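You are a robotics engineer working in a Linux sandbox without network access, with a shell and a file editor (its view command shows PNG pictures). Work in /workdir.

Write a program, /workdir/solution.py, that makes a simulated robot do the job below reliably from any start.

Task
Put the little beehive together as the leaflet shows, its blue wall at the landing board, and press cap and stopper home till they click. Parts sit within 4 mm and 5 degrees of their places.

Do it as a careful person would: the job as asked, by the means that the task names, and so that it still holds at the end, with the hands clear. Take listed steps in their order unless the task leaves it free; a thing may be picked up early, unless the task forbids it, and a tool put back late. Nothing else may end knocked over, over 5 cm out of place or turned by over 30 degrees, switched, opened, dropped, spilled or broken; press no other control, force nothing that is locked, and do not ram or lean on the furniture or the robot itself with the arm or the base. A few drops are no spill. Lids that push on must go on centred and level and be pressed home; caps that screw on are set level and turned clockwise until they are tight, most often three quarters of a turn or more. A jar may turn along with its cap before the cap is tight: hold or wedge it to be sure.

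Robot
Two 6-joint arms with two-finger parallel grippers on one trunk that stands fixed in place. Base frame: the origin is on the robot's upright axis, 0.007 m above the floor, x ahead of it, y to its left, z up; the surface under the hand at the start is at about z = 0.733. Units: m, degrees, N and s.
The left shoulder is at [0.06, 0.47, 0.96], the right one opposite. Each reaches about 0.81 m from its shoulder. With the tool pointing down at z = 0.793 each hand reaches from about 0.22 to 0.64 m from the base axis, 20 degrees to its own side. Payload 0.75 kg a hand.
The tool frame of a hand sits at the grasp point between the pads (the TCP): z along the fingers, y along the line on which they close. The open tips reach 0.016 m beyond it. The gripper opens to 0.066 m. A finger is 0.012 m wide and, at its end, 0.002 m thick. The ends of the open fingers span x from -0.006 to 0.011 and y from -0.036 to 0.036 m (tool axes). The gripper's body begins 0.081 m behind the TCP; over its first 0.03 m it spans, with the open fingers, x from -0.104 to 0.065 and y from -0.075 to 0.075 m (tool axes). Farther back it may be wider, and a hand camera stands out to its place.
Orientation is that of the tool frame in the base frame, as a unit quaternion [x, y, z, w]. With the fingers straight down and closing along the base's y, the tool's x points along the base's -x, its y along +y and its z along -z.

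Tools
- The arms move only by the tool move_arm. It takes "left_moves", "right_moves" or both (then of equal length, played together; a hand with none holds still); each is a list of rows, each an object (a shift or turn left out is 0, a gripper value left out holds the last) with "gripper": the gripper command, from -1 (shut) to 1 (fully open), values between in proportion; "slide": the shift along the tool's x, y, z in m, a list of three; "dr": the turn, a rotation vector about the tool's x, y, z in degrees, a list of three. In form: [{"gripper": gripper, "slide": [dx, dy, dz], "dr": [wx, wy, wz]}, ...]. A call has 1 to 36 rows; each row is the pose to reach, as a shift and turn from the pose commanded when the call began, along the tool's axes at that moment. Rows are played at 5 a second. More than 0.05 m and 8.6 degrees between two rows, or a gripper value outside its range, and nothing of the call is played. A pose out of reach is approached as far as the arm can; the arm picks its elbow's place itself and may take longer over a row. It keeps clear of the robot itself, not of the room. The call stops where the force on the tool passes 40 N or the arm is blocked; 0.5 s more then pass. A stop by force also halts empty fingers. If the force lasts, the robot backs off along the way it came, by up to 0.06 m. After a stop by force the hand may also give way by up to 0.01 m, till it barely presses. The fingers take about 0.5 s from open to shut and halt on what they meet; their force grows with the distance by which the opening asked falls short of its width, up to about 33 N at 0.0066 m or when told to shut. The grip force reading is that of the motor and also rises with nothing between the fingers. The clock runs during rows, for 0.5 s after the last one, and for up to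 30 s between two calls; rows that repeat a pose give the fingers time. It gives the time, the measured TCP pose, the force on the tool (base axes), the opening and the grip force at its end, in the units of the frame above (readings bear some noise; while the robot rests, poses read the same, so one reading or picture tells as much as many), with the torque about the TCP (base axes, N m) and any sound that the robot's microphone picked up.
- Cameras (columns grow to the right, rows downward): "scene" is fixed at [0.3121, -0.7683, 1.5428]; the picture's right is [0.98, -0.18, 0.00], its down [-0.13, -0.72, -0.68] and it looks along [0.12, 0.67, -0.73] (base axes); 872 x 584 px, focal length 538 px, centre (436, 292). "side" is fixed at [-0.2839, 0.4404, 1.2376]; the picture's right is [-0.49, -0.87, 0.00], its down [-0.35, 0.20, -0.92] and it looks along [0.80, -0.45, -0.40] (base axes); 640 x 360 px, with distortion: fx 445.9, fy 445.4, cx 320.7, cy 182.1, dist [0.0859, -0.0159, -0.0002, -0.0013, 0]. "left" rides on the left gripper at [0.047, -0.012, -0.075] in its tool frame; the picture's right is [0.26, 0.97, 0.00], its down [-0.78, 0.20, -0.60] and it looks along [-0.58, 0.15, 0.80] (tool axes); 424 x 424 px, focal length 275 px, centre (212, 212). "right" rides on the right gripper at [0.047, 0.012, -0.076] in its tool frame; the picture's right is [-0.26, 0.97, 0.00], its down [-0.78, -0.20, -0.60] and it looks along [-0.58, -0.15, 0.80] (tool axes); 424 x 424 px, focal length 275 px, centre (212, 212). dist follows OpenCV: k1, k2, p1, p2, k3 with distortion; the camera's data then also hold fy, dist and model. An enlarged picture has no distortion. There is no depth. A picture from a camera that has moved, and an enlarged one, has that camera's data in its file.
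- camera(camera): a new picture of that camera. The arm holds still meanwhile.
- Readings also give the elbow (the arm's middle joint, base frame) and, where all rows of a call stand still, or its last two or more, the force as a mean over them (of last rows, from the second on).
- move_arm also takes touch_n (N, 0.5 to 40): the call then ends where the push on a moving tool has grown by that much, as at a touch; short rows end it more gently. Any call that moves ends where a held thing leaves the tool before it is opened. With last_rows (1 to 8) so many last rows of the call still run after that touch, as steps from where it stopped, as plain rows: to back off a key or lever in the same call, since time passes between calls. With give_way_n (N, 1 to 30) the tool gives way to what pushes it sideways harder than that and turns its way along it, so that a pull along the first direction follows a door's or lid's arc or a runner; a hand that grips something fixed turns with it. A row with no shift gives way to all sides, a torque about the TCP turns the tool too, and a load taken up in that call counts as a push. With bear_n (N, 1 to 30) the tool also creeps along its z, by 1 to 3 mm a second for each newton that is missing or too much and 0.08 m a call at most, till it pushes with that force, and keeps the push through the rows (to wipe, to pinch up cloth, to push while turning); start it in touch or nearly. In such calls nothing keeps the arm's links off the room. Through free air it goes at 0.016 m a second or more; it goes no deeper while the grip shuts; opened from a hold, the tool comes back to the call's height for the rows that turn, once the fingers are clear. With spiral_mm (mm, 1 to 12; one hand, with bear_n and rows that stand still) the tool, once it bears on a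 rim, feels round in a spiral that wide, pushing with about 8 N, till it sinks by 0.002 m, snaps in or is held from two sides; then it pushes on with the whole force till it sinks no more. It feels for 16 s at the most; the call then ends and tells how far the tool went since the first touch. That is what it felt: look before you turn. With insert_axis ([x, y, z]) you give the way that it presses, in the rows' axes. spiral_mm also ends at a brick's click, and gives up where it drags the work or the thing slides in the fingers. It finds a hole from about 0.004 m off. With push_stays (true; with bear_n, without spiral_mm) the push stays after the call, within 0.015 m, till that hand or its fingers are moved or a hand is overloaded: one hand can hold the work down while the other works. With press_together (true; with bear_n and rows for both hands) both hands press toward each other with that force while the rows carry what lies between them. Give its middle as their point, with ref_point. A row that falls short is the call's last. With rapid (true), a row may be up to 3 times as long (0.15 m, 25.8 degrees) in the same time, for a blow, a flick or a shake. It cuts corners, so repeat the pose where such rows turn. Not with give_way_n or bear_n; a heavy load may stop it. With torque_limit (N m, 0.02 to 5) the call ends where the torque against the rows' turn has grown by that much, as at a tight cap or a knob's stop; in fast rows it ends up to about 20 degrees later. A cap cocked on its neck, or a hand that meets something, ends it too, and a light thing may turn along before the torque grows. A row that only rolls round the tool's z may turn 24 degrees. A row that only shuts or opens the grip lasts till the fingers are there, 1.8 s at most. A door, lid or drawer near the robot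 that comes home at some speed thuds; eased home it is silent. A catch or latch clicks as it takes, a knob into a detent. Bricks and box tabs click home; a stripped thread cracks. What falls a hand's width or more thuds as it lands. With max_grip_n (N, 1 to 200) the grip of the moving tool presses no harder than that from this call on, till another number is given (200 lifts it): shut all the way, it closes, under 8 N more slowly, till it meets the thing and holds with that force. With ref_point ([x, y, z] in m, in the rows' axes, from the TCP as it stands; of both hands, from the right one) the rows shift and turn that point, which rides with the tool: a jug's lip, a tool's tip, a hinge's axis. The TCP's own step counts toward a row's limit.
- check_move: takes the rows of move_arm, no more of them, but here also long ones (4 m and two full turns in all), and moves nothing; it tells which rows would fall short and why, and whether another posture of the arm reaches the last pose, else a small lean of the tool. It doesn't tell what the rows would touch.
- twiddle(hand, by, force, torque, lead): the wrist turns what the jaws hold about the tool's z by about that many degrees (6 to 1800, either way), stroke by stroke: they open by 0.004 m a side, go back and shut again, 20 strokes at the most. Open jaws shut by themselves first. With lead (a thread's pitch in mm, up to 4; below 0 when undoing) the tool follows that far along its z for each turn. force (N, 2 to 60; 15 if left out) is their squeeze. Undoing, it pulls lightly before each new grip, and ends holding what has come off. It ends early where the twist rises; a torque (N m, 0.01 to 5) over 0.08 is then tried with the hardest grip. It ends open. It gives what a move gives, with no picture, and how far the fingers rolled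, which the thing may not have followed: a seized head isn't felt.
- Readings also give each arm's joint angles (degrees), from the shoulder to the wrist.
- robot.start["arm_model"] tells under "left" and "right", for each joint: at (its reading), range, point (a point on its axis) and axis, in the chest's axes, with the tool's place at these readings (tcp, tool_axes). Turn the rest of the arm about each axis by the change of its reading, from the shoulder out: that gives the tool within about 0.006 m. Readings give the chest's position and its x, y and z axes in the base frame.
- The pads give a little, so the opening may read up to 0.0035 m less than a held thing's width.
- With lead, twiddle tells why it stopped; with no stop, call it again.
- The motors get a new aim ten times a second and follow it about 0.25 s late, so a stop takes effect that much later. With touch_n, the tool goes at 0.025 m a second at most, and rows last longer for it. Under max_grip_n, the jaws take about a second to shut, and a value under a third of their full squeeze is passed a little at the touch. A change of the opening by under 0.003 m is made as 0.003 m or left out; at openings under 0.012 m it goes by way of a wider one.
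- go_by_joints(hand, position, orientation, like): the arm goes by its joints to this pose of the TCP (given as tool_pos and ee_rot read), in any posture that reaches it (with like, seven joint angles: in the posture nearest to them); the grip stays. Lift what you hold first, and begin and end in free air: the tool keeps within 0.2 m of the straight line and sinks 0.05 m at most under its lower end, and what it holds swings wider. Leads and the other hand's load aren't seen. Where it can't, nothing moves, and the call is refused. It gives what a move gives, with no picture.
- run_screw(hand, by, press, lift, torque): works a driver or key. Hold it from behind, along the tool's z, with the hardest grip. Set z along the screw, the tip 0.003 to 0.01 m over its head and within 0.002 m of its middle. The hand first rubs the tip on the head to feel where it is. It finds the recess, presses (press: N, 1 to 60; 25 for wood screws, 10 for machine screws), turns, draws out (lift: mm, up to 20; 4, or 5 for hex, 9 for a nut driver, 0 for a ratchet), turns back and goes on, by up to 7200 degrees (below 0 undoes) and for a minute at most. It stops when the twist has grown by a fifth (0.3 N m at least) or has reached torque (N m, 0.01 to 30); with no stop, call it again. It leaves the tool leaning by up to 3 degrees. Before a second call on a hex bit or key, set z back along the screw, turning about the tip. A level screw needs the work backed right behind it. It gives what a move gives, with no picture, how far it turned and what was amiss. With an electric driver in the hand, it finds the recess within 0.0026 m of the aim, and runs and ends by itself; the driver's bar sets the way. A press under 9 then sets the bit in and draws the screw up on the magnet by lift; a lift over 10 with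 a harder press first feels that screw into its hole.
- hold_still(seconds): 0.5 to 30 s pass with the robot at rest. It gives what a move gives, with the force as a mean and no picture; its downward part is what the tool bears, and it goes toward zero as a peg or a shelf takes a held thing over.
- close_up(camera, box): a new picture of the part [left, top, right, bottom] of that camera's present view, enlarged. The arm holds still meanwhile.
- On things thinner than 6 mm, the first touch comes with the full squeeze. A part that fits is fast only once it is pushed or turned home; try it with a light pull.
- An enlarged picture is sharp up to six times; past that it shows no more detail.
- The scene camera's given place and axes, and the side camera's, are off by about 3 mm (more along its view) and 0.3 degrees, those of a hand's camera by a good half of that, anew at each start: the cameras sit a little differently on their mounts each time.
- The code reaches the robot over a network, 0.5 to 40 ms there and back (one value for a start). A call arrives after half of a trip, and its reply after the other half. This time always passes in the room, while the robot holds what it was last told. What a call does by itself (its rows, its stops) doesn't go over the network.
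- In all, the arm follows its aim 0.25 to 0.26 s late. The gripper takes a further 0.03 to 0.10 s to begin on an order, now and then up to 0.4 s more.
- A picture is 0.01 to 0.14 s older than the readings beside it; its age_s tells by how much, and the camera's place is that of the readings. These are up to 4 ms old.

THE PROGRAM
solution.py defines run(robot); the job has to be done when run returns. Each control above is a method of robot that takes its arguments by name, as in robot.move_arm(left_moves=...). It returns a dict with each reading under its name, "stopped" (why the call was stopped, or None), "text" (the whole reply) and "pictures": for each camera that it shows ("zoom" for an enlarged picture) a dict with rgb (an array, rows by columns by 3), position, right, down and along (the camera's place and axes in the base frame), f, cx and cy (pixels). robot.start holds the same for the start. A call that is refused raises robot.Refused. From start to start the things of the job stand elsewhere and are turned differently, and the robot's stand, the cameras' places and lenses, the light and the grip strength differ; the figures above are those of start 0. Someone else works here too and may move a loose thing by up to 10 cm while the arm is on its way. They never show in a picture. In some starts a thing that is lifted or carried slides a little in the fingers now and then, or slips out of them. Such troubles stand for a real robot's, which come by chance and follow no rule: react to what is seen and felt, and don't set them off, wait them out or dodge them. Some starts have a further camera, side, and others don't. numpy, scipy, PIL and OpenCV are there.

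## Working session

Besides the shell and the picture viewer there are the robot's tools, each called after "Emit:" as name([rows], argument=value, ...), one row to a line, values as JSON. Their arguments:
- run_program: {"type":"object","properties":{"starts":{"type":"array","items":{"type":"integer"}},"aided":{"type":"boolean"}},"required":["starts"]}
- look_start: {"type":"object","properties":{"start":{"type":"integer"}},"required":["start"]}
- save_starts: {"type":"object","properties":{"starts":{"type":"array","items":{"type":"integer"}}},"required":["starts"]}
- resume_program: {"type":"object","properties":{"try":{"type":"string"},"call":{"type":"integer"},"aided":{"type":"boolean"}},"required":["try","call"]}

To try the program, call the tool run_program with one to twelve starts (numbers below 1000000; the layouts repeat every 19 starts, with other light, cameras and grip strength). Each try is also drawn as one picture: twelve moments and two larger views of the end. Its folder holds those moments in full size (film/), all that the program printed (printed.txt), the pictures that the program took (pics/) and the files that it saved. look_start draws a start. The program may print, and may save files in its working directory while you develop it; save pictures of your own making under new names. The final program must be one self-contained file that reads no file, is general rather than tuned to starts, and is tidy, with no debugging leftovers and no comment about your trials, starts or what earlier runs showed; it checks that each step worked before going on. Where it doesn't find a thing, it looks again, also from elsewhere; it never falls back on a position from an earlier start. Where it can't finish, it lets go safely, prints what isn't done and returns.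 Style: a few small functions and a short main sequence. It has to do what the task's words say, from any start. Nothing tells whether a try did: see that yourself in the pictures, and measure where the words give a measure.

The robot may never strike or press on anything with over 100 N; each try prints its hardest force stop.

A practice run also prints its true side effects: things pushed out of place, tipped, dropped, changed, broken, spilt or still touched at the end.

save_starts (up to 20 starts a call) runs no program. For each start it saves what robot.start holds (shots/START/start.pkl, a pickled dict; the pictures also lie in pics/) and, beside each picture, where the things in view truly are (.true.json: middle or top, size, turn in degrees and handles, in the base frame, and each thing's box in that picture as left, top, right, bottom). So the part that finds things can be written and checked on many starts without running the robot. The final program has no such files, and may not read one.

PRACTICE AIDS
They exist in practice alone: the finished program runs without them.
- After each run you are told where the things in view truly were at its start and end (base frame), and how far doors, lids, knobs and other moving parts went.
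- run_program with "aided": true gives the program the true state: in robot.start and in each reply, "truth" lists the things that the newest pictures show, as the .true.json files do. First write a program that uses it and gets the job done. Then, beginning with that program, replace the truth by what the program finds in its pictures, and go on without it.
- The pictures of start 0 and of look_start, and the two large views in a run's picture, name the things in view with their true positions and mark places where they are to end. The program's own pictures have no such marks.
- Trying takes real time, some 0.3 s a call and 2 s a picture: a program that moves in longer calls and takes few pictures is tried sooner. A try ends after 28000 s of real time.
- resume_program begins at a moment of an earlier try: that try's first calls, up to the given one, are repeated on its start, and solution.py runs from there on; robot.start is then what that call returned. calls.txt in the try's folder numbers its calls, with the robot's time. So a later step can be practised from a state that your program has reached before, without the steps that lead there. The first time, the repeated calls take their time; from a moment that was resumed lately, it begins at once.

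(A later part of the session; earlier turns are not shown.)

```bash
cd /workdir && cat src/c_vision.py src/d_kinematics.py src/e_arm.py
```

```text
# ---------------------------------------------------------------- pictures

def tones(rgb):
    """Brightness and two hue coordinates, on a logarithmic scale."""
    r, g, b = np.moveaxis(np.log(np.asarray(rgb, np.float32) + 10), -1, 0)
    return np.stack([(r + g + b) / 3, r - g, b - g], -1)


class View:
    """A picture with the pose of its camera."""

    def __init__(self, picture, T=None):
        self.rgb, self.f = np.asarray(picture["rgb"]), picture["f"]
        axes = np.array([picture[k] for k in ("right", "down", "along")]).T
        self.T = pose(picture["position"], Rotation.from_matrix(axes).as_matrix()) if T is None else T
        self.centre = np.array([picture["cx"], picture["cy"]]) - 0.5
        self.size = np.array(self.rgb.shape[1::-1])
        self.tones = tones(cv2.GaussianBlur(self.rgb.astype(np.float32), (0, 0), 0.8))

    def project(self, points):
        p = (points - self.T[:3, 3]) @ self.T[:3, :3]
        return self.centre + self.f * p[..., :2] / np.maximum(p[..., 2:], 1e-4), p[..., 2]

    def rays(self, pixels):
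        """Directions in the base frame, one metre long along the camera's axis."""
        p = (pixels - self.centre) / self.f
        return p @ self.T[:3, :2].T + self.T[:3, 2]

    def shows(self, pixels, border=0):
        return ((pixels >= border) & (pixels <= self.size - 1 - border)).all(-1)

    def sample(self, pixels):
        return cv2.remap(self.tones, pixels.astype(np.float32), None, cv2.INTER_LINEAR, borderMode=cv2.BORDER_REPLICATE)

    def paints(self, pixels):
        """For a grid of pixels, how well each paint fits compared with the best one, from 0 to 1."""
        thinned = self.tones[::6, ::6]
        weight = likeness(thinned, 0) ** 2 + 1e-3
        tone = self.sample(pixels) - [np.average(thinned[..., 0], weights=weight), 0, 0]
        miss = (((tone[..., None, :] - HUES[:, :3]) / HUES[:, 3:]) ** 2).sum(-1)
        return np.exp(-0.5 * (miss - np.minimum(miss.min(-1, keepdims=True), 6))).astype(np.float32)


def trace(view, pixels, bodies):
    """What each pixel should show: depth, index of the body, paint and surface normal."""
    n = len(pixels)
    depth, owner, paint, normal = np.full(n, 9.0), np.full(n, -1), np.zeros(n, int), np.zeros((n, 3))
    rays = view.rays(pixels)
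    lines = unit(rays)
    for index, body in enumerate(bodies):
        away = body.middle - view.T[:3, 3]
        near = np.nonzero(away @ away - (lines @ away) ** 2 < body.shape.radius ** 2)[0]
        if not len(near):
            continue
        eye, local = apply(inv(body.T), view.T[:3, 3]), (rays[near] @ body.T[:3, :3]).T
        for solid in body.shape.solids:
            slope = solid.planes[:, :3] @ local + 1e-12
            t = -(solid.planes[:, :3] @ eye + solid.planes[:, 3])[:, None] / slope
            entries = np.where(slope < 0, t, -9.0)
            entry = entries.max(0)
            hit = (entry < np.where(slope > 0, t, 9.0).min(0)) & (entry > 0.01) & (entry < depth[near])
            if hit.any():
                at = near[hit]
                depth[at], owner[at], paint[at] = entry[hit], index, PAINTS.index(solid.paint)
                normal[at] = solid.planes[entries[:, hit].argmax(0), :3] @ body.T[:3, :3].T
    return depth, owner, paint, normal


def facing_edges(view, body, spacing):
    """Points and tangents on the body's creases and outlines, about so many pixels apart."""
    e = body.shape.edges
    sight = unit(apply(inv(body.T), view.T[:3, 3]) - e[:, :3])
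    a, b = (sight * e[:, 6:9]).sum(1), (sight * e[:, 9:12]).sum(1)
    crease = (np.minimum(a, b) > 0.1) & ((e[:, 6:9] * e[:, 9:12]).sum(1) < 0.8)
    points = apply(body.T, e[:, :3])
    pixels, depth = view.project(points)
    length = e[:, 12] * view.f / np.maximum(depth, 0.02) * np.linalg.norm(np.cross(sight, e[:, 3:6]), axis=1)
    keep = (crease | (a * b < 0)) & (depth > 0.02) & view.shows(pixels, 4) & (body.shape.rank < length / spacing)
    return points[keep], e[keep, 3:6] @ body.T[:3, :3].T


def visible_edges(view, bodies, others, spacing):
    """Edge points that nothing hides: point, pixel, normal, body index and the paint on both sides."""
    found = [facing_edges(view, body, spacing) for body in bodies]
    points, tangents = np.vstack([f[0] for f in found]), np.vstack([f[1] for f in found])
    index = np.repeat(np.arange(len(bodies)), [len(f[0]) for f in found])
    pixels, depth = view.project(points)
    across = unit(view.project(points + 1e-4 * tangents)[0] - pixels) @ np.array([[0, 1], [-1, 0]])
    beside = np.vstack([pixels + k * across for k in (-0.1, 0.1, -2.5, 2.5)])
    far, owner, paint, normal = [a.reshape(4, len(points), *a.shape[1:])
                                 for a in trace(view, beside, [*bodies, *others])]
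    seen = (far[:2].max(0) > depth - 0.7 * MM) & (owner[:2] == index).any(0)
    differ = ((paint[2] != paint[3]) | ((normal[2] * normal[3]).sum(1) < 0.9)
              | (np.abs(far[0] - far[1]) > 8 * MM))
    keep = seen & differ & (paint != PAINTS.index("robot")).all(0) & (owner[2:] == index).any(0)
    return points[keep], pixels[keep], across[keep], index[keep], paint[2:, keep], (owner[2:] == index)[:, keep]


def likeness(tone, paint):
    """How well colours agree with a paint, from 0 to 1."""
    return np.exp(-0.5 * (((tone[..., 1:] - HUES[paint, 1:3]) / HUES[paint, 4:]) ** 2).sum(-1))


def edge_peaks(view, pixels, across, paint, own, reach, count=5):
    """The likeliest edges along each normal, as offsets in pixels and weights."""
    steps = np.arange(-reach - 3, reach + 4)
    line = pixels[:, None] + steps[:, None] * across[:, None]
    along = across[:, None, ::-1] * [1, -1]
    profile = sum(view.sample(line + k * along) for k in (-3, -1.5, 0, 1.5, 3)) / 5
    slope = np.linalg.norm((profile[:, 2:] - profile[:, :-2]) * np.float32([1, 1.5, 1]), axis=2)
    before, here, after = slope[:, 1:-3], slope[:, 2:-2], slope[:, 3:-1]
    weight = here ** 2 / (here ** 2 + 0.05 ** 2) * (0.6 + 0.4 * here / (here + 0.2))
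    weight *= (here >= before) & (here > after)
    for side, tone in enumerate((profile[:, :-6], profile[:, 6:])):
        least = np.where(own[side], 0.05, 0.4)[:, None]
        weight *= least + (1 - least) * np.sqrt(likeness(tone, paint[side][:, None]))
    place = steps[3:-3] + np.clip(0.5 * (after - before) / (np.abs(2 * here - before - after) + 1e-6), -0.5, 0.5)
    best = np.argsort(-weight, axis=1)[:, :count]
    return np.take_along_axis(place, best, 1), np.take_along_axis(weight, best, 1)


# ---------------------------------------------------------------- fitting solids to pictures

def spread(mm, degrees, frame=None):
    """Independent shifts and turns along the axes of a frame, as the columns of a matrix."""
    sizes = np.r_[np.broadcast_to(mm, 3) * MM, np.broadcast_to(degrees, 3) * DEG]
    return (np.kron(np.eye(2), np.eye(3) if frame is None else frame[:3, :3]) * sizes)[:, sizes > 0]


class Play:
    """How far a group of bodies and views may together lie from where they are thought to be."""

    def __init__(self, members, basis, pivot=None):
        self.members, self.basis = members, basis
        self.pivot = members[0].T[:3, 3].copy() if pivot is None else pivot
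        self.amount, self.doubt = np.zeros(basis.shape[1]), basis @ basis.T

    def set(self, amount):
        M = motion(self.basis @ amount, self.pivot) @ inv(motion(self.basis @ self.amount, self.pivot))
        self.amount = amount
        for member in self.members:
            member.T = M @ member.T


def edge_evidence(view, bodies, plays, others, limit, spacing):
    """For each visible edge point: how the plays move it, the edges found near it and its blur."""
    points, pixels, across, index, paint, own = visible_edges(view, bodies, others, spacing)
    scale = view.f / view.project(points)[1]
    lean = ((pixels - view.centre) * across).sum(1) / view.f
    gain = (across @ view.T[:3, :2].T - np.outer(lean, view.T[:3, 2])) * scale[:, None]
    columns = []
    for play in plays:
        sign = np.array([b in play.members for b in bodies], float)[index] - (view in play.members)
        columns.append(np.c_[gain, np.cross(points - play.pivot, gain)] @ play.basis * sign[:, None])
    J = np.hstack(columns)
    if not len(J):
        return J, np.zeros((0, 5)), np.zeros((0, 5)), scale, scale, index
    reach = int(np.clip(2.5 * np.percentile(np.linalg.norm(J, axis=1), 85), 4, limit))
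    place, weight = edge_peaks(view, pixels, across, paint, own, reach)
    return J, place, weight, np.hypot(0.6, 0.25 * MM * scale), np.full(len(J), reach), index


def best_amounts(J, place, weight, blur, reach, current, draws):
    """Searches the plays' amounts that lay the edge points on found edges."""
    n, trust = J.shape[1], min(0.3, 60 / len(J))
    J, place, weight = J.astype(np.float32), place.astype(np.float32), weight.astype(np.float32)

    def pull(steps, width):
        miss = ((steps.astype(np.float32) @ J.T)[:, None] - place.T) / width.astype(np.float32)
        return weight.T * np.exp(-0.5 * np.minimum(miss * miss, 40))

    def merit(steps, width):
        return trust * np.log(0.1 + pull(steps, width).max(1)).sum(1) - 0.5 * ((current + steps) ** 2).sum(1)

    steps = np.zeros((1, n))
    if draws:
        size = min(1.0, np.median(reach / (np.linalg.norm(J, axis=1) + 1e-6)) / 2)
        trials = np.random.default_rng(0).normal(size=(draws, n)) * size
        steps = np.vstack([steps, trials[np.argsort(-merit(trials, np.maximum(blur, reach / 7)))[:draws // 16]]])
    for part in (5, 7, 10, 14, 20, 30, 60, 60):
        width = np.maximum(blur, reach / part)
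        share = pull(steps, width)
        share /= (share.sum(1, keepdims=True) + 0.1) * np.float32(width ** 2 / trust)
        stiffness = (J.T * share.sum(1)[:, None]) @ J + np.eye(n)
        steps = np.linalg.solve(stiffness, ((share * place.T).sum(1) @ J - current)[..., None])[..., 0]
    k = np.argmax(merit(steps, 1.5 * blur))
    return current + steps[k], np.linalg.inv(stiffness[k]), pull(steps[k:k + 1], 1.5 * blur)[0].max(0)


def fit(views, bodies, plays, others=(), limits=(36, 12, 5), spacing=7):
    """Moves the plays till the bodies' edges lie on those in the views.

    Gives, for each body, the share of its edge points that the pictures bear out, and their number.
    """
    support = {body: (0.0, 0) for body in bodies}
    for limit in limits:
        found = [edge_evidence(view, bodies, plays, others, limit, spacing) for view in views]
        *evidence, index = [np.concatenate(column) for column in zip(*found)]
        if len(index) < 8:
            break
        current = np.concatenate([play.amount for play in plays])
        amounts, doubt, borne = best_amounts(*evidence, current, 6 * limit if limit > 8 else 0)
        for play in plays:
            n = len(play.amount)
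            play.set(amounts[:n])
            play.doubt = play.basis @ doubt[:n, :n] @ play.basis.T
            amounts, doubt = amounts[n:], doubt[n:, n:]
        support = {b: (borne[index == k].sum() / max((index == k).sum(), 1), (index == k).sum())
                   for k, b in enumerate(bodies)}
    return support
# ---------------------------------------------------------------- kinematics

UPPER_ARM, FOREARM, HAND_LENGTH, CRANK = 0.3059, 0.3, 0.1998, 11.31 * DEG
LIMITS = np.array([[-175, -104, 11.31, -175, -105, -175], [175, 70, 178, 175, 126, 175]]) * DEG


def about(axis, angles):
    """A stack of rotations about one axis."""
    i, j = {"y": (2, 0), "z": (0, 1)}[axis]
    R = np.broadcast_to(np.eye(3), np.shape(angles) + (3, 3)).copy()
    R[..., i, i] = R[..., j, j] = np.cos(angles)
    R[..., j, i] = np.sin(angles)
    R[..., i, j] = -R[..., j, i]
    return R


def forward(shoulder, q):
    """Tool poses, elbows and wrists for a stack of joint angles."""
    q = np.moveaxis(np.asarray(q), -1, 0)
    waist = about("z", q[0])
    elbow = shoulder + UPPER_ARM * (waist @ about("y", q[1] + CRANK))[..., 2]
    forearm = waist @ about("y", q[1] + q[2])
    wrist = elbow + FOREARM * forearm[..., 2]
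    T = np.broadcast_to(np.eye(4), q.shape[1:] + (4, 4)).copy()
    T[..., :3, :3] = forearm @ about("z", q[3]) @ about("y", q[4]) @ about("z", q[5])
    T[..., :3, 3] = wrist + HAND_LENGTH * T[..., :3, 2]
    return T, elbow, wrist


def backward(shoulder, T):
    """Joint angles, elbow up, for a stack of tool poses; an elbow at its limit means out of reach."""
    w = T[..., :3, 3] - HAND_LENGTH * T[..., :3, 2] - shoulder
    span = (w * w).sum(-1)
    bend = np.arccos(np.clip((span - UPPER_ARM ** 2 - FOREARM ** 2) / (2 * UPPER_ARM * FOREARM), -1, 1))
    q0 = np.arctan2(w[..., 1], w[..., 0])
    q1 = (np.arctan2(np.hypot(w[..., 0], w[..., 1]), w[..., 2]) - CRANK
          - np.arctan2(FOREARM * np.sin(bend), UPPER_ARM + FOREARM * np.cos(bend)))
    R = np.swapaxes(about("z", q0) @ about("y", q1 + bend + CRANK), -1, -2) @ T[..., :3, :3]
    return np.stack([q0, q1, bend + CRANK, np.arctan2(R[..., 1, 2], R[..., 0, 2]),
                     np.arccos(np.clip(R[..., 2, 2], -1, 1)), np.arctan2(R[..., 2, 1], -R[..., 2, 0])], -1)


def jacobian(shoulder, q):
    T = forward(shoulder, np.vstack([q, q + 1e-5 * np.eye(6)]))[0]
    return np.array([offset(T[0], moved) for moved in T[1:]]).T / 1e-5


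def strain(q):
    """How awkward postures are; infinite for those that the arm cannot or should not take."""
    d = q / DEG
    allowed = (((q > LIMITS[0] + 3 * DEG) & (q < LIMITS[1] - 3 * DEG)).all(-1) & (d[..., 2] > 29)
               & (d[..., 2] < 150) & (d[..., 4] > 15) & (np.abs(d[..., 3]) < 135) & (np.abs(d[..., 0]) < 110))
    cost = ((np.maximum(55 - d[..., 2], 0) / 20) ** 2 + (np.maximum(35 - d[..., 4], 0) / 15) ** 2
            + (np.maximum(d[..., 1] - 60, 0) / 6) ** 2 + (np.maximum(d[..., 4] - 112, 0) / 8) ** 2
            + (np.maximum(np.abs(d[..., 5]) - 155, 0) / 12) ** 2 + (d[..., 3] / 200) ** 2 + (d[..., 5] / 400) ** 2)
    return np.where(allowed, cost, np.inf)


# ---------------------------------------------------------------- the robot's own shape (millimetres)

def finger_tip(sign, half_gap, paint):
    sections = ((16.5, (-1.9, 8.0), (0, 1.3)), (-27.5, (-17.6, 16.8), (4.3, 21.1)))
    return Solid([(x, sign * (half_gap + y), z) for z, xs, ys in sections for x in xs for y in ys], paint)


def finger_root(sign, half_gap):
    sections = ((-27, (-18, 17), (4, 21.5)), (-45, (-24, 28), (5, 25)), (-72, (-20, 22), (5, 25)))
    return Solid([(x, sign * (half_gap + y), z) for z, xs, ys in sections for x in xs for y in ys], "robot")


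OPEN_FINGERS = Shape([part for s in (-1, 1) for part in (finger_tip(s, 33, "black"), finger_root(s, 33))])
FINGERS = {s: Shape([finger_tip(s, 0, "robot"), finger_root(s, 0)]) for s in (-1, 1)}
PALM = Shape([box(18, 76, (-100, -73), "robot"), box((-38, 22), 40, (-225, -100), "robot"),
              box((18, 65), 22, (-95, -70), "robot"), box((-114, -38), 25, (-135, -90), "robot")])
LINK = Shape([box(30, 30, (-30, 330), "robot")])
PINCH = np.array([3.0, 0.0, 15.0])
FINGER_BALLS = np.array([(x, y, z, r) for z, r, y, xs in (
    (15, 1.5, 0.9, (-0.5, 6.5)), (10, 2, 2.4, (-2, 7)), (4, 3, 4.1, (-3.5, 2, 7.5)), (-3, 4, 6, (-5, 1.5, 8)),
    (-11, 6, 8.2, (-6, 1, 8)), (-21, 8, 11, (-8, 8)), (-33, 11, 13.5, (-10, 10)), (-47, 13, 15, (-14, 0, 16)),
    (-64, 14, 15, (-9, 9))) for x in xs])
PALM_BALLS = np.array([(0, y, -87, 24) for y in range(-63, 64, 21)] + [
    (32, 0, -86, 22), (52, -11, -82, 18), (52, 11, -82, 18), (-10, 0, -120, 42), (-8, 0, -160, 48), (0, 0, -200, 52),
    (-55, 0, -118, 24), (-82, -8, -114, 27), (-82, 8, -114, 27), (-97, -8, -108, 26), (-97, 8, -108, 26)])


def hand_balls(gap):
    """Balls (x, y, z, radius) that cover the hand, in the tool frame."""
    finger = FINGER_BALLS + [0, gap / 2, 0, 0]
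    return np.vstack([finger, finger * [1, -1, 1, 1], PALM_BALLS]) * MM


def placed(T, balls):
    """Balls carried to each of a stack of poses."""
    centres = balls[..., :3] @ np.swapaxes(T[..., :3, :3], -1, -2) + T[..., None, :3, 3]
    return np.concatenate([centres, np.broadcast_to(balls[..., 3:], centres.shape[:-1] + (1,))], -1)


def arm_balls(shoulder, q, hand):
    """Balls that cover the whole arm, for a stack of postures."""
    T, elbow, wrist = forward(shoulder, q)
    share = np.linspace(0, 0.85, 6)[:, None]
    links = np.concatenate([elbow[:, None] + share * (end - elbow)[:, None] for end in (wrist, shoulder)], 1)
    return np.concatenate([placed(T, hand), np.concatenate([links, np.full_like(links[..., :1], 0.045)], -1)], 1)


def room(balls, bodies, enough=0.05):
    """For each set of balls, the least distance to the bodies."""
    flat = balls.reshape(-1, 4)
    least = np.full(len(flat), enough)
    for body in bodies:
        shape = body.shape
        local = (flat[:, :3] - body.T[:3, 3]) @ body.T[:3, :3]
        near = np.nonzero((np.abs(local - shape.middle) - (shape.high - shape.middle)).max(1) < flat[:, 3] + enough)[0]
        local, radius, best = local[near], flat[near, 3], least[near]
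        for middle, half in shape.blocks if len(near) else ():
            d = np.abs(local - middle) - half
            best = np.minimum(best, np.linalg.norm(np.maximum(d, 0), axis=1) + np.minimum(d.max(1), 0) - radius)
        least[near] = best
    return least.reshape(balls.shape[:-1]).min(-1)


def room_between(a, b):
    """The least distance between sets of balls."""
    p, q = a[..., :3], b[..., :3]
    square = (p * p).sum(-1)[..., :, None] + (q * q).sum(-1)[..., None, :] - 2 * p @ np.swapaxes(q, -1, -2)
    return (np.sqrt(np.abs(square)) - a[..., :, None, 3] - b[..., None, :, 3]).min((-1, -2))
# ---------------------------------------------------------------- one arm

class Friction:
    """A joint rests anywhere in a band about its command; this keeps track of the bands' middles and half widths."""

    HALF = np.array([0.1, 0.8, 0.3, 0.2, 0.2, 0.2]) * DEG
    DRIFT = np.array([[0.08, 0.3, 0.25, 0.15, 0.2, 0.1], [0.01, 0.12, 0.04, 0.02, 0.02, 0.02]]).T * DEG

    def __init__(self):
        self.bands = np.c_[np.zeros(6), self.HALF]
        self.covariance = np.eye(2) * np.c_[np.full(6, DEG), self.HALF / 2][:, None] ** 2

    def lag(self, sense):
        """How far the joints trail their commands, when they turn forward (1), back (-1) or are to rest (0)."""
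        return self.bands[:, 0] - sense * self.bands[:, 1]

    def learn(self, sense, lag, went):
        self.covariance += np.eye(2) * self.DRIFT[:, None] ** 2 * (0.02 + np.abs(went[:5]).max() / (30 * DEG))
        stuck = sense * went < 0.06 * DEG
        miss = lag - self.lag(sense) - stuck * sense * self.HALF / 8
        for j in np.nonzero(sense)[0]:
            row = np.array([1, -sense[j]])
            gain = self.covariance[j] @ row / (row @ self.covariance[j] @ row + (0.08 * DEG) ** 2)
            self.bands[j] += gain * miss[j]
            self.covariance[j] -= np.outer(gain, row @ self.covariance[j]) * (not stuck[j])
        self.bands[:, 1] = np.clip(self.bands[:, 1], 0, 2.5 * self.HALF)


class Arm:
    """Moves one hand to true poses, allowing for joint friction and for the errors of the readings."""

    LOCAL = np.r_[[0.6 * MM] * 3, [0.2 * DEG] * 3] ** 2
    PRIOR = np.r_[np.array([0.5, 0.8, 0.8, 1.5, 1.5, 1.2, 0.4, 0.4, 0.4, 0.4, 0.7, 0.3, 0.3, 0.3, 0.15, 0.15]) * DEG,
                  [6 * MM] * 3, [0.6 * MM] * 3] ** 2

    def __init__(self, robot, side):
        start = robot.start
        self.robot, self.side = robot, side
        self.shoulder = start["chest position"] + np.array(start["arm_model"][side]["point"][1]) @ start["chest axes"]
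        self.errors, self.covariance = np.zeros(28), np.diag(np.r_[self.LOCAL, self.PRIOR])
        self.friction = Friction()
        self.held, self.hold = None, None
        self.note(start)
        self.aim = self.read
        view = View(start["pictures"][side])
        fit([view], [Body("fingers", OPEN_FINGERS, self.read)], [Play([view], spread(2, 0.2))], limits=(18, 9, 4), spacing=3)
        self.lens, self.mount = view, inv(self.read) @ view.T

    def note(self, reply):
        self.read = pose(reply[self.side + "_tool_pos"], Rotation.from_quat(reply[self.side + "_ee_rot"]).as_matrix())
        self.q = backward(self.shoulder, self.read)
        self.gap = reply[self.side + "_finger_gap"] / MM
        self.force = np.array(reply[self.side + "_wrist_force"])
        self.T = nudged(self.read, self.effects(self.q) @ self.errors)
        if self.held:
            self.held.T = self.T @ self.hold

    def effects(self, q):
        """How each kind of error moves the tool: a local one, joint zeros and gains, base and tool."""
        T, J = forward(self.shoulder, q)[0], jacobian(self.shoulder, q)
        lean = np.vstack([np.cross(np.eye(3), T[:3, 3] - self.shoulder).T, np.eye(3)])
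        tool = np.kron(np.eye(2), T[:3, :3])
        return np.hstack([np.eye(6), J, J * (q - [0, 0.5, 1.2, 0, 1.2, 0]), lean[:, :2], tool[:, 3:5],
                          np.eye(6)[:, :3], tool[:, :3]])

    def play(self, riders):
        """The play of the hand's pose, for the views and bodies that ride on it."""
        self.covariance[:6, :6] += np.diag(self.LOCAL) / 2
        A = self.effects(self.q)
        return Play(riders, np.linalg.cholesky(A @ self.covariance @ A.T), self.T[:3, 3])

    def learn(self, play):
        """Takes in where the pictures have put that play."""
        A, before = self.effects(self.q), play.basis @ play.basis.T
        gain = self.covariance @ A.T @ np.linalg.inv(before)
        self.errors += gain @ (offset(self.read, nudged(self.T, play.basis @ play.amount)) - A @ self.errors)
        self.covariance -= gain @ (before - play.doubt) @ gain.T
        self.T = nudged(self.read, A @ self.errors)
        if self.held:
            self.hold = inv(self.T) @ self.held.T

    def joints_for(self, T):
        """The joint readings at which the hand truly has this pose."""
        q = backward(self.shoulder, T)
        for _ in range(2):
            q = backward(self.shoulder, nudged(T, -self.effects(q) @ self.errors))
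        return q

    def send(self, aims, gap=None):
        """Plays commanded poses; gives the text of the replies."""
        text = ""
        for first in range(0, len(aims), 36):
            chunk = aims[first:first + 36]
            rows = [{"slide": D[:3, 3].tolist(), "dr": (rotvec(D[:3, :3]) / DEG).tolist()} for D in inv(self.aim) @ chunk]
            if gap is not None:
                rows[0]["gripper"] = float(np.clip(gap / 33 - 1, -1, 1))
            reply = self.robot.move_arm(**{self.side + "_moves": rows})
            self.aim, text = chunk[-1], text + reply["text"]
            self.note(reply)
            if reply["stopped"]:
                self.aim = self.read
                raise Trouble(f"the {self.side} arm stopped: {reply['stopped']}")
        return text

    def follow(self, postures, gap=None, free=True):
        """Goes through joint postures, each joint led by the lag that its friction causes."""
        before, mark, sense, aims = self.q, self.q, np.zeros(6), [self.aim]
        for q in postures:
            moves = np.abs(q - mark) > 0.01 * DEG
            sense, mark = np.where(moves, np.sign(q - mark), sense), np.where(moves, q, mark)
            ordered = np.clip(q - self.friction.lag(sense), LIMITS[0] + DEG, LIMITS[1])
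            aims += line(aims[-1], forward(self.shoulder, ordered)[0], 48, 8.3)
        if apart(*aims[-2:])[0] < 2:  # the motors pass over so small a step unless the hand rolls as well
            aims.insert(-1, aims[-1] @ turn("z", -0.55 * (sense[5] or 1)))
        text = self.send(np.array(aims[1:]), gap)
        keep = np.exp(-np.abs(self.q - before).max() / (40 * DEG))
        self.errors[:6] *= keep
        self.covariance[:6] *= keep
        self.covariance[:, :6] *= keep
        self.covariance[:6, :6] += np.diag(self.LOCAL) * (1 - keep ** 2)
        if free:
            self.friction.learn(sense, self.q - ordered, self.q - before)
        return text

    def glide(self, T, step=15, gap=None, free=True):
        """Moves in a straight line, by so many millimetres a row."""
        return self.follow([self.joints_for(P) for P in line(self.T, T, step, 5)], gap, free)

    def settle(self, T, points, slack=(0.5, 0.5, 1.5), tries=8):
        """Creeps up on a pose till these points of the tool frame lie within the slack (mm, base axes)."""
        slack, goal = np.array(slack) * MM, apply(T, points)
        for attempt in range(tries + 1):
            now = apply(self.T, points)
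            miss = (goal - now) / slack
            if np.linalg.norm(miss, axis=1).max() < 1 + 0.08 * attempt or attempt == tries:
                break
            J = jacobian(self.shoulder, self.q)
            rows = np.vstack([(J[:3] + np.cross(J[3:].T, p - self.T[:3, 3]).T) / slack[:, None] for p in now])
            rows = np.vstack([rows / np.sqrt(len(now)), J[3:] / (0.6 * DEG)])
            want = np.r_[miss.ravel() / np.sqrt(len(now)), offset(self.T, T)[3:] / (0.6 * DEG)]
            self.follow([self.q + self.fewest_joints(rows, want)])
        return np.linalg.norm(miss, axis=1).max()

    def fewest_joints(self, rows, want):
        """The joint step that best meets rows @ step = want, given that each joint that moves scatters."""
        best, scatter = (np.inf, None), (rows ** 2).sum(0) * (0.05 * DEG) ** 2
        for used in map(np.array, list(itertools.product((False, True), repeat=6))[1:]):
            A, step = rows[:, used], np.zeros(6)
            step[used] = np.linalg.solve(A.T @ A + np.eye(used.sum()) / (6 * DEG) ** 2, A.T @ want)
            cost = ((rows @ step - want) ** 2).sum() + scatter[used].sum()
            best = min(best, (cost, step), key=lambda option: option[0])
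        return best[1]

    def grip(self, gap):
        self.send(np.array([self.aim] * 2), gap)

    def bodies(self):
        """The arm as solids that hide things from the cameras."""
        _, elbow, wrist = forward(self.shoulder, self.q)
        waist = about("z", self.q[0])
        return [*(Body("finger", FINGERS[s], self.T @ shift(y=s * self.gap / 2)) for s in (-1, 1)),
                Body("palm", PALM, self.T),
                Body("forearm", LINK, pose(elbow, waist @ about("y", self.q[1] + self.q[2]))),
                Body("upper arm", LINK, pose(self.shoulder, waist @ about("y", self.q[1] + CRANK)))]

    def balls(self, postures=None, gap=None):
        """Balls that cover the arm and its load."""
        hand = hand_balls(self.gap if gap is None else gap)
        if self.held:
            hand = np.vstack([hand, placed(self.hold, self.held.shape.balls)])
        return arm_balls(self.shoulder, backward(self.shoulder, self.T[None]) if postures is None else postures, hand)
```

```bash
cd /workdir && cat src/f_bench.py src/g_ways.py src/h_finding.py src/i_grasps.py
```

```text
# ---------------------------------------------------------------- what stands where

TRUNK = Body("trunk", Shape([box((-220, 185), 625, (700, 835), "robot")]), np.eye(4))
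TABLE = Shape([box((0, 1200), 1200, (-150, 0), "mat")])


class Bench:
    """The robot, its cameras and all that is known of the things on the table."""

    def __init__(self, robot):
        self.robot, self.side = robot, "scene"
        self.arms = [Arm(robot, "left"), Arm(robot, "right")]
        self.lens = View(robot.start["pictures"]["scene"])
        self.table = Body("table", TABLE, shift(z=742))
        self.bodies = []

    def named(self, name):
        return [body for body in self.bodies if body.name == name]

    def other(self, arm):
        return self.arms[arm is self.arms[0]]

    def resting(self, *left_out):
        return [body for body in self.bodies if body.base not in self.arms and body not in left_out]

    def obstacles(self, *left_out):
        return [TRUNK, self.table, *self.resting(*left_out)]

    def group(self, base):
        return [base, *(body for body in self.bodies if body.base is base)]

    def shoot(self, owner, points=None):
        """A new picture by an arm's camera or by the fixed one, enlarged to the points if any are given."""
        lens = owner.lens
        if owner is not self:
            lens.T = owner.T @ owner.mount
        if points is None:
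            return View(self.robot.camera(camera=owner.side)["pictures"][owner.side], lens.T)
        pixels = np.clip(lens.project(points)[0], 0, lens.size)
        half = lens.size / 2 * np.clip(((np.ptp(pixels, axis=0) + 30) / lens.size).max(), 0.17, 0.95)
        middle = np.clip((pixels.min(0) + pixels.max(0)) / 2, half, lens.size - half)
        frame = [int(round(v)) for v in (*(middle - half), *(middle + half))]
        return View(self.robot.close_up(camera=owner.side, box=frame)["pictures"]["zoom"], lens.T)

    def leeway(self, body, scale=1.0):
        """The play of a body on what bears it."""
        if body.base in self.arms:
            hand = body.base.T
            return Play([body], spread((2, 0.7, 2), (3, 3, 1), hand) * scale, apply(hand, PINCH * MM))
        if body.base:
            return Play([body], spread(0.7, 0.7) * scale)
        if body.T[2, 2] < 0.99:
            return Play([body], spread((2, 2, 1), 2) * scale, body.middle)
        return Play(self.group(body), spread((1.2, 1.2, 0.4), (0, 0, 0.06 / body.shape.radius)) * scale)

    def look(self, owners, part, points=None, scale=1.0):
        """Sets hands and bodies right by new pictures, enlarged on the part or the points; gives their support."""
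        points = apply(part.T, part.shape.corners) if points is None else points
        limbs = {arm: arm.bodies() for arm in self.arms}
        robot = sum(limbs.values(), [])
        hidden = lambda shown: robot + [body for body in self.bodies if body not in shown]
        views, plays, still = [], {}, self.resting()
        for owner in owners:
            if owner is self:
                new = [self.shoot(self, points)]
                plays[owner] = Play(new, spread(2, 0.15), points.mean(0))
            else:
                new = [self.shoot(owner), self.shoot(owner, points)]
                plays[owner] = owner.play(new + limbs[owner] + self.group(owner)[1:])
            rough = np.abs(plays[owner].basis[3:]).max() > DEG
            fit(new[:1], still, [plays[owner]], hidden(still), (70, 36, 14, 6) if rough else (16, 6))
            views += new
        grounds = {body: self.leeway(body) for body in still if not body.base and body is not part}
        if grounds:
            fit(views, still, list(grounds.values()), hidden(still), (8,), 9)
        own = self.leeway(part, scale)
        fit(views, own.members, [own], hidden(own.members), (int(40 * scale), 30, 12))
        support = fit(views, self.bodies, [own, *plays.values(), *grounds.values()], robot, (8, 5))
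        for owner, play in plays.items():
            if owner is not self:
                owner.learn(play)
        return support
# ---------------------------------------------------------------- ways through free air

def joint_way(arm, start, end):
    """Postures from one to another, a row apart, easing in and out."""
    T = forward(arm.shoulder, np.linspace(start, end, 7))[0]
    rows = int(6 * max(max(mm / 28, degrees / 5.5) for mm, degrees in map(apart, T, T[1:]))) + 2
    share = np.cumsum(np.minimum(np.minimum(np.arange(rows), np.arange(rows)[::-1]) + 1, 3))
    return start + np.outer(share / share[-1], end - start)


def clearance(bench, arm, postures, gap=None, left_out=()):
    """The room that an arm and its load have at each posture."""
    balls = arm.balls(postures, gap)
    return np.minimum(room(balls, bench.obstacles(*left_out)), room_between(balls, bench.other(arm).balls()))


def travel(bench, arm, T, gap=None):
    """Takes a hand to a pose by a way that keeps clear of everything."""
    start, end = backward(arm.shoulder, np.array([arm.T, T]))
    widest = max(arm.gap, gap or 0)
    at_ends = clearance(bench, arm, np.array([start, end]), widest)

    def clear(a, b):
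        postures = np.linspace(a, b, 2 * len(joint_way(arm, a, b)))
        gone = np.linalg.norm(forward(arm.shoulder, postures)[0][:, None, :3, 3] - [arm.T[:3, 3], T[:3, 3]], axis=2)
        needed = np.minimum((at_ends - 2 * MM + 0.12 * gone).min(1), 22 * MM)
        return (clearance(bench, arm, postures, widest) > needed).all()

    def stations(q, P):
        tucked = [np.r_[q[0], np.array([pitch, 80 - pitch / 2, 0, 80]) * DEG, q[5]] for pitch in (10, -20)]
        near = [shift(z=50) @ P, P @ shift(z=-60), shift(z=130) @ P, shift(z=80) @ P @ shift(z=-80), shift(z=-60) @ P]
        return [q, *(v for v in backward(arm.shoulder, np.array(near)) if np.isfinite(strain(v))), *tucked]

    outs = [q for q in stations(start, arm.T) if q is start or clear(start, q)]
    ins = [q for q in stations(end, T) if q is end or clear(q, end)]
    length = lambda via: np.linalg.norm(np.diff([start, *via, end], axis=0)[:, :5], axis=1).sum()
    for a, b in sorted(itertools.product(outs, ins), key=length):
        if clear(a, b):
            for q in [a] * (a is not start) + [b] * (b is not end) + [end]:
                arm.follow(joint_way(arm, arm.q, arm.joints_for(forward(arm.shoulder, q)[0])), gap)
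            return
    raise Trouble(f"the {arm.side} arm has no free way")


def park(bench, arm):
    """Folds an arm out of the way, over its own side of the table."""
    posture = np.array([-20 * np.sign(arm.shoulder[1]), -20, 85, 0, 85, 0]) * DEG
    if np.abs(arm.q - posture).max() > 10 * DEG:
        travel(bench, arm, forward(arm.shoulder, posture)[0])
# ---------------------------------------------------------------- finding things

def lying(shape):
    """The attitudes in which a shape can rest on a table, each with its middle over the origin."""
    hull, found = Solid(shape.corners / MM, "mat"), []
    for *normal, distance in hull.planes:
        T = pose((0, 0, -distance), Rotation.align_vectors([-UP], [normal])[0].as_matrix())
        T = pose(-apply(T, shape.middle) * [1, 1, 0]) @ T
        corners = apply(T, hull.corners)
        foot = cv2.convexHull(np.float32(corners[corners[:, 2] < 0.05 * MM, :2] / MM))
        steadiness = cv2.pointPolygonTest(foot, (0, 0), True) * MM / apply(T, shape.middle)[2]
        found.append((steadiness, T))
    kept = []
    for steadiness, T in sorted(found, key=lambda item: -item[0]):
        if steadiness > 0.03 and all(T[2, :3] @ other[2, :3] < 0.6 for other in kept):
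            kept.append(T)
    return kept


def merged(bodies):
    """One shape for a group of bodies, in the frame of the first."""
    return Shape([Solid(apply(inv(bodies[0].T) @ body.T, solid.corners) / MM, solid.paint)
                  for body in bodies for solid in body.shape.solids])


def unexplained(view, pixels, known):
    """The paints at a grid of pixels, and which of them show a known body or lie beyond the picture."""
    paints = view.paints(pixels)
    _, owner, paint, _ = trace(view, pixels.reshape(-1, 2), known)
    fits = paints.reshape(len(paint), -1)[np.arange(len(paint)), paint] > 0.2
    return paints, (fits & (owner >= 0)).reshape(pixels.shape[:2]) | ~view.shows(pixels)


def guesses(view, shape, attitudes, level, known, count=5):
    """Poses on the table at which the colours in a view suit the shape, with their scores."""
    height = level + np.mean([apply(T, shape.middle)[2] for T in attitudes])
    pitch = min(shape.radius / 4, 12 * MM)
    ground = np.moveaxis(np.mgrid[0.15:1.0:pitch, -0.95:0.95:pitch, height:height + 1:2][..., 0], 0, -1)
    pixels, depth = view.project(ground)
    paints, taken = unexplained(view, pixels, known)
    paints[taken] = 0
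    sizes = np.zeros(len(PAINTS))
    for solid, (_, half) in zip(shape.solids, shape.blocks):
        sizes[PAINTS.index(solid.paint)] += np.sort(half)[1:].prod()
    blur = lambda image, k: cv2.GaussianBlur(image, (0, 0), k * shape.radius / pitch)
    presence = np.exp(np.log(blur(paints, 0.4) + 0.01) @ sizes / sizes.sum()) * np.minimum(blur(paints[..., 0], 1), 0.25)
    found = []
    for _ in range(count):
        cell = np.unravel_index(presence.argmax(), presence.shape)
        if presence[cell] < 0.005:
            break
        presence[np.linalg.norm(ground - ground[cell], axis=2) < shape.radius * 0.9] = 0
        lattice = pixels[cell] + np.mgrid[-24:25, -24:25].T * view.f * shape.radius / depth[cell] / 13
        patch, taken = unexplained(view, lattice, known)
        patch[..., 0] = 0.6 * patch[..., 0] + 0.4 * (1 - patch[..., sizes.argmax()])
        patch[taken] = [0.7] + [0.25] * (len(PAINTS) - 1)
        for attitude, yaw in itertools.product(attitudes, range(0, 360, 15 if shape.radius > 0.03 else 90)):
            T = pose((*ground[cell][:2], level)) @ turn("z", yaw) @ attitude
            _, owner, paint, _ = trace(view, lattice[9:-9, 9:-9].reshape(-1, 2), [Body("guess", shape, T)])
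            inside, paint = np.float32(owner == 0).reshape(31, 31), paint.reshape(31, 31)
            ring = cv2.dilate(inside, np.ones((5, 5))) - inside
            weight = inside / (inside.sum() + 1) * 0.6 + ring / (ring.sum() + 1) * 0.4
            scores = sum(cv2.matchTemplate(patch[..., k], weight * (paint == k), cv2.TM_CCORR) for k in np.unique(paint))
            ray = view.rays(lattice[15:, 15:][np.unravel_index(scores.argmax(), scores.shape)])
            spot = view.T[:3, 3] + ray * (height - view.T[2, 3]) / ray[2]
            found.append((scores.max(), pose(spot - ground[cell]) @ T))
    return found


def agreement(view, bodies, others):
    """How well the colours agree where the bodies should show, and the share of them that shows."""
    corners = view.project(np.vstack([apply(body.T, body.shape.corners) for body in bodies]))[0]
    lattice = corners.min(0) + np.mgrid[0:1:32j, 0:1:32j].T * np.ptp(corners, axis=0)
    pixels = lattice.reshape(-1, 2)
    depth, owner, paint, _ = trace(view, pixels, bodies)
    shown = (owner >= 0) & view.shows(pixels) & (depth < trace(view, pixels, others)[0] + 2 * MM)
    fits = view.paints(lattice).reshape(len(pixels), -1)[shown, paint[shown]]
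    return np.minimum(fits * 3, 1).sum() / (shown.sum() + 3), shown.sum() / max((owner >= 0).sum(), 1)


def find(bench, view, group, attitudes, closer):
    """Searches a view for a group of bodies, and moves them where it finds them; closer gives an enlarged view."""
    base, level = group[0], bench.table.T[2, 3]
    known = [body for body in bench.bodies if body not in group] + view.robot
    shape, seats = merged(group), [inv(base.T) @ body.T for body in group]
    ranked = sorted(guesses(view, shape, attitudes, level, known), key=lambda guess: -guess[0])
    tried, zooms, best = [], [], (0.0, None)
    for score, T in ranked:
        if len(tried) == 8 or score < max(0.42, ranked[0][0] - 0.15):
            break
        if any(apart(T, other)[0] < 25 and apart(T, other)[1] < 20 for other in tried):
            continue
        tried.append(T)
        middle = apply(T, shape.middle)
        zoom = next((z for spot, z in zooms if np.linalg.norm(spot - middle) < 0.4 * shape.radius), None)
        if zoom is None:
            zoom = closer(middle + 1.3 * shape.radius * np.vstack([np.eye(3), -np.eye(3)]) @ view.T[:3, :3].T)
            zooms.append((middle, zoom))
        trial = [Body(body.name, body.shape, T @ seat) for body, seat in zip(group, seats)]
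        tilt = 0 if T[2, 2] > 0.999 else 4
        play = Play(trial, spread((7, 7, 3), (tilt, tilt, 6)), middle)
        fit([view], trial, [play], known, (12, 9), 3)
        support = fit([zoom], trial, [play], known, (20, 9, 5)).values()
        colour, shown = agreement(zoom, trial, known)
        merit = colour ** 2 * sum(share * n for share, n in support) / (sum(n for _, n in support) + 5) * min(1, shown / 0.5)
        best = max(best, (merit, trial[0].T), key=lambda option: option[0])
    if best[0] > 0.1:
        for body, seat in zip(group, seats):
            body.T = best[1] @ seat
    return best[0]
# ---------------------------------------------------------------- choosing grasps

HAND_OVER_COST = 3.0
CLOSING = {"x": [turn("z", 90)], "y": [np.eye(4)], "z": [turn("x", 90)], "round": [turn("z", a) for a in range(0, 180, 30)]}


class Grasps:
    """All the ways to pinch a shape: tool poses in its frame, with the widths between the fingers."""

    def __init__(self, shape, pinches):
        options = [(shift(*point) @ axes, turn("y", tilt) @ turn("z", flip) @ shift(*-PINCH), width)
                   for axis, width, points in pinches for point in points for axes in CLOSING[axis]
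                   for tilt in range(0, 360, 15) for flip in (0, 180) if axis != "round" or 90 <= tilt <= 270]
        at, tool, width = map(np.array, zip(*options))
        free = room(placed(at @ tool, np.array([hand_balls(w + 4) for w in width])), [Body("", shape, np.eye(4))]) > 0.4 * MM
        self.at, self.tool, self.width = at[free], tool[free], width[free]
        self.T = self.at @ self.tool

    def askew(self, degrees):
        """The same grasps with the fingers leaning against the faces that they pinch."""
        return self.at @ turn("x", degrees) @ self.tool

    def beside(self, hold, width):
        """The cost of each grasp as a second one, while another hand has this hold."""
        coarse = np.r_[0, 1, 5, 8, 11, 13:22, 22, 23, 27, 30, 33, 35:len(hand_balls(0))]
        if not hasattr(self, "balls"):
            self.balls = placed(self.T, np.array([hand_balls(w + 12)[coarse] for w in self.width])).astype(np.float32)
        gap = room_between(placed(hold, hand_balls(width + 12)[coarse]).astype(np.float32), self.balls) / MM
        facing = np.maximum(-self.T[:, :3, 2] @ hold[:3, 2], 0)
        return np.where(gap > 6, (np.maximum(18 - gap, 0) / 9) ** 2 + 2 * facing ** 2, np.inf)

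    def pairs(self):
        return np.array([self.beside(T, width) for T, width in zip(self.T, self.width)])


@functools.cache
def grasps_of(name):
    return Grasps(SHAPES[name], PINCHES[name])


def twist_cost(part, holds, tools):
    """How hard its weight twists a part between the fingers."""
    lever = (np.linalg.inv(holds) @ np.r_[part.shape.middle, 1])[..., :3] - PINCH * MM
    torque = np.cross(lever, tools[..., 2, :3]) * HEFT.get(part.name, 0.15)
    return ((torque / [0.12, 0.05, 0.12]) ** 2).sum(-1)


def tightness(bench, arm, part, tools, gaps):
    """The cost of stacks of tool poses (way point, grasp): for strain, and for coming near other things."""
    q = backward(arm.shoulder, tools)
    cost = strain(q).max(0) + np.where(np.ptp(q, axis=0).max(1) < 80 * DEG, 0, np.inf)
    k = np.nonzero(np.isfinite(cost))[0]
    if len(k):
        hands = np.array([hand_balls(gap) for gap in gaps[k]])
        balls = np.array([arm_balls(arm.shoulder, postures[k], hands) for postures in q])
        balls[..., 3] *= 1.1
        spare = room(balls, bench.obstacles(part), 8 * MM).min(0) / MM
        cost[k] += np.where(spare > -1.5, ((8 - spare) / 4.5) ** 2, np.inf)
    return cost


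def pick_costs(bench, arm, part):
    """For each grasp the cost of taking the part with it, and by how much the fingers have to lean."""
    grasps = grasps_of(part.name)
    cost, lean = np.full(len(grasps.T), np.inf), np.zeros(len(grasps.T))
    for degrees in (0, 5, -5, *((10, -10, 15, -15, 20, -20, 25, -25, 30, -30) if "wall" in part.name else ())):
        k = np.nonzero(cost > (degrees / 9) ** 2 + 2)[0]
        tools = part.T @ grasps.askew(degrees)[k]
        way = np.array([tools, tools @ shift(z=-20), tools @ shift(z=-50), shift(z=22) @ tools])
        new = tightness(bench, arm, part, way, grasps.width[k] + 8 + abs(degrees) / 2) + (degrees / 9) ** 2
        new += twist_cost(part, grasps.T[k], tools) + 0.5 * (1 + tools[:, 2, 2])
        lean[k], cost[k] = np.where(new < cost[k], degrees, lean[k]), np.minimum(new, cost[k])
    return cost, lean


def slant_cost(part, holds, seat):
    """How ill these holds suit pushing the part straight down into its seat."""
    tools = seat @ holds
    aside = (tools @ np.r_[PINCH * MM, 1])[:, :2] - apply(seat, part.shape.middle)[:2]
    return 6 * (1 + tools[:, 2, 2]) + (aside ** 2).sum(1) / (25 * MM) ** 2 + twist_cost(part, holds, tools)


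def place_costs(bench, arm, part, place, holds, widths):
    """For each hold the cost of setting the part in its place, and the best of the place's equal seats."""
    costs = []
    for seat in place.poses():
        tools = shift(z=place.drop) @ seat @ holds
        cost = slant_cost(part, holds, seat) * (1 if place.entry else 0.2)
        k = np.nonzero(cost < 12)[0]
        way = np.array([tools, tools @ shift(z=-30), shift(z=place.entry / 2) @ tools, shift(z=place.entry + 12) @ tools])
        cost[cost >= 12] = np.inf
        cost[k] += tightness(bench, arm, part, way[:, k], widths[k] + 5)
        costs.append(cost)
    return np.min(costs, 0), np.argmin(costs, 0)


def onward_costs(bench, part, place, hand_overs):
    """For each arm and grasp the cost of getting the part to its place with at most so many hand-overs."""
    grasps = grasps_of(part.name)
    direct = {arm: place_costs(bench, arm, part, place, grasps.T, grasps.width)[0] for arm in bench.arms}
    costs = direct
    for _ in range(hand_overs):
        costs = {arm: np.minimum(direct[arm], HAND_OVER_COST + (grasps.pairs + costs[bench.other(arm)]).min(1))
                 for arm in bench.arms}
    return costs


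@functools.cache
def meeting_poses():
    """Poses of a tool between the shoulders, high over the table."""
    return np.array([pose(position) @ turn("z", yaw) @ turn("y", 180 - tilt) @ turn("z", roll - yaw)
                     for position in grid((0.3, 0.42), (-0.1, 0, 0.1), (1.0, 1.1)) for tilt in (0, 22, 45, 68, 90)
                     for yaw in range(0, 360, 30 if tilt else 360) for roll in range(0, 360, 30)])


def plan_meeting(bench, giver, onward):
    """The taker's best grasp for a hand-over, with the pose at which the giver holds the part out."""
    part, taker = giver.held, bench.other(giver)
    grasps, best = grasps_of(part.name), (np.inf, None, None)
    giving = strain(backward(giver.shoulder, meeting_poses())) + twist_cost(part, giver.hold, meeting_poses())
    tools, giving = meeting_poses()[giving < 6], giving[giving < 6]
    costs = grasps.beside(giver.hold, giver.gap) + onward
    for k in np.argsort(costs)[:40]:
        if costs[k] + 0.5 >= best[0]:
            break
        takes = tools @ inv(giver.hold) @ grasps.T[k]
        q = backward(taker.shoulder, np.array([takes, takes @ shift(z=-55)]))
        total = costs[k] + giving + strain(q).max(0) + twist_cost(part, grasps.T[k], takes)
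        total += 0.3 * strain(backward(giver.shoulder, tools @ shift(z=-45))) + 99 * (np.ptp(q, axis=0).max(1) > 1)
        few = np.argsort(total)[:12]
        a = giver.balls(backward(giver.shoulder, tools[few]))
        b = taker.balls(q[0, few], grasps.width[k])
        free = (room(np.hstack([a, b]), bench.obstacles()) > 0.03) & (room_between(a[:, -12:], b[:, -12:]) > 0.03)
        for j in few[free][:1]:
            best = min(best, (total[j], k, tools[j]), key=lambda option: option[0])
    if best[0] > 90:
        raise Trouble(f"the {part.name} cannot be passed to the other hand")
    return best[1:]


class Place:
    """Where a part goes: equal seats on a base, how deep it enters there and how far it is let drop (mm)."""

    def __init__(self, name, seat, entry, ways=1, drop=0):
        self.name, self.entry, self.drop, self.base = name, entry, drop, None
        self.seats = [seat @ turn("z", 360 * k / ways) for k in range(ways)]

    def poses(self):
        return [seat if self.base is None else self.base.T @ seat for seat in self.seats]


FRONT, BACK = shift(0, -63, 30), shift(0, 63, 30) @ turn("z", 180)
LEAFLET = [
    Place("white wall", BACK, 105), Place("blue wall", FRONT, 105),
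    *(Place("end wall", shift(x, 0, 30) @ turn("z", 90), 105, 2) for x in (-101, 101)),
    Place("yellow slide", FRONT @ shift(y=-5.5), 48), Place("green slide", BACK @ shift(y=-5.5), 55),
    Place("feeder", shift(70, 0, 40.4), 95, 2), Place("slab", shift(70, 0, 43.4), 64, 2, drop=18),
    *(Place("frame", shift(x, 0, 40.4), 95, 2) for x in (-70, 35, -35, 0)),
    Place("crown board", shift(0, 0, 125.4), 10),
    Place("cage", shift(-17.5, 0, 78.6), 52, 12), Place("stopper", shift(70, 0, 125.1), 5, 12),
    Place("cap", shift(-17.5, 0, 141), 8, 12), Place("roof", shift(0, 0, 115), 22, 2),
]
```

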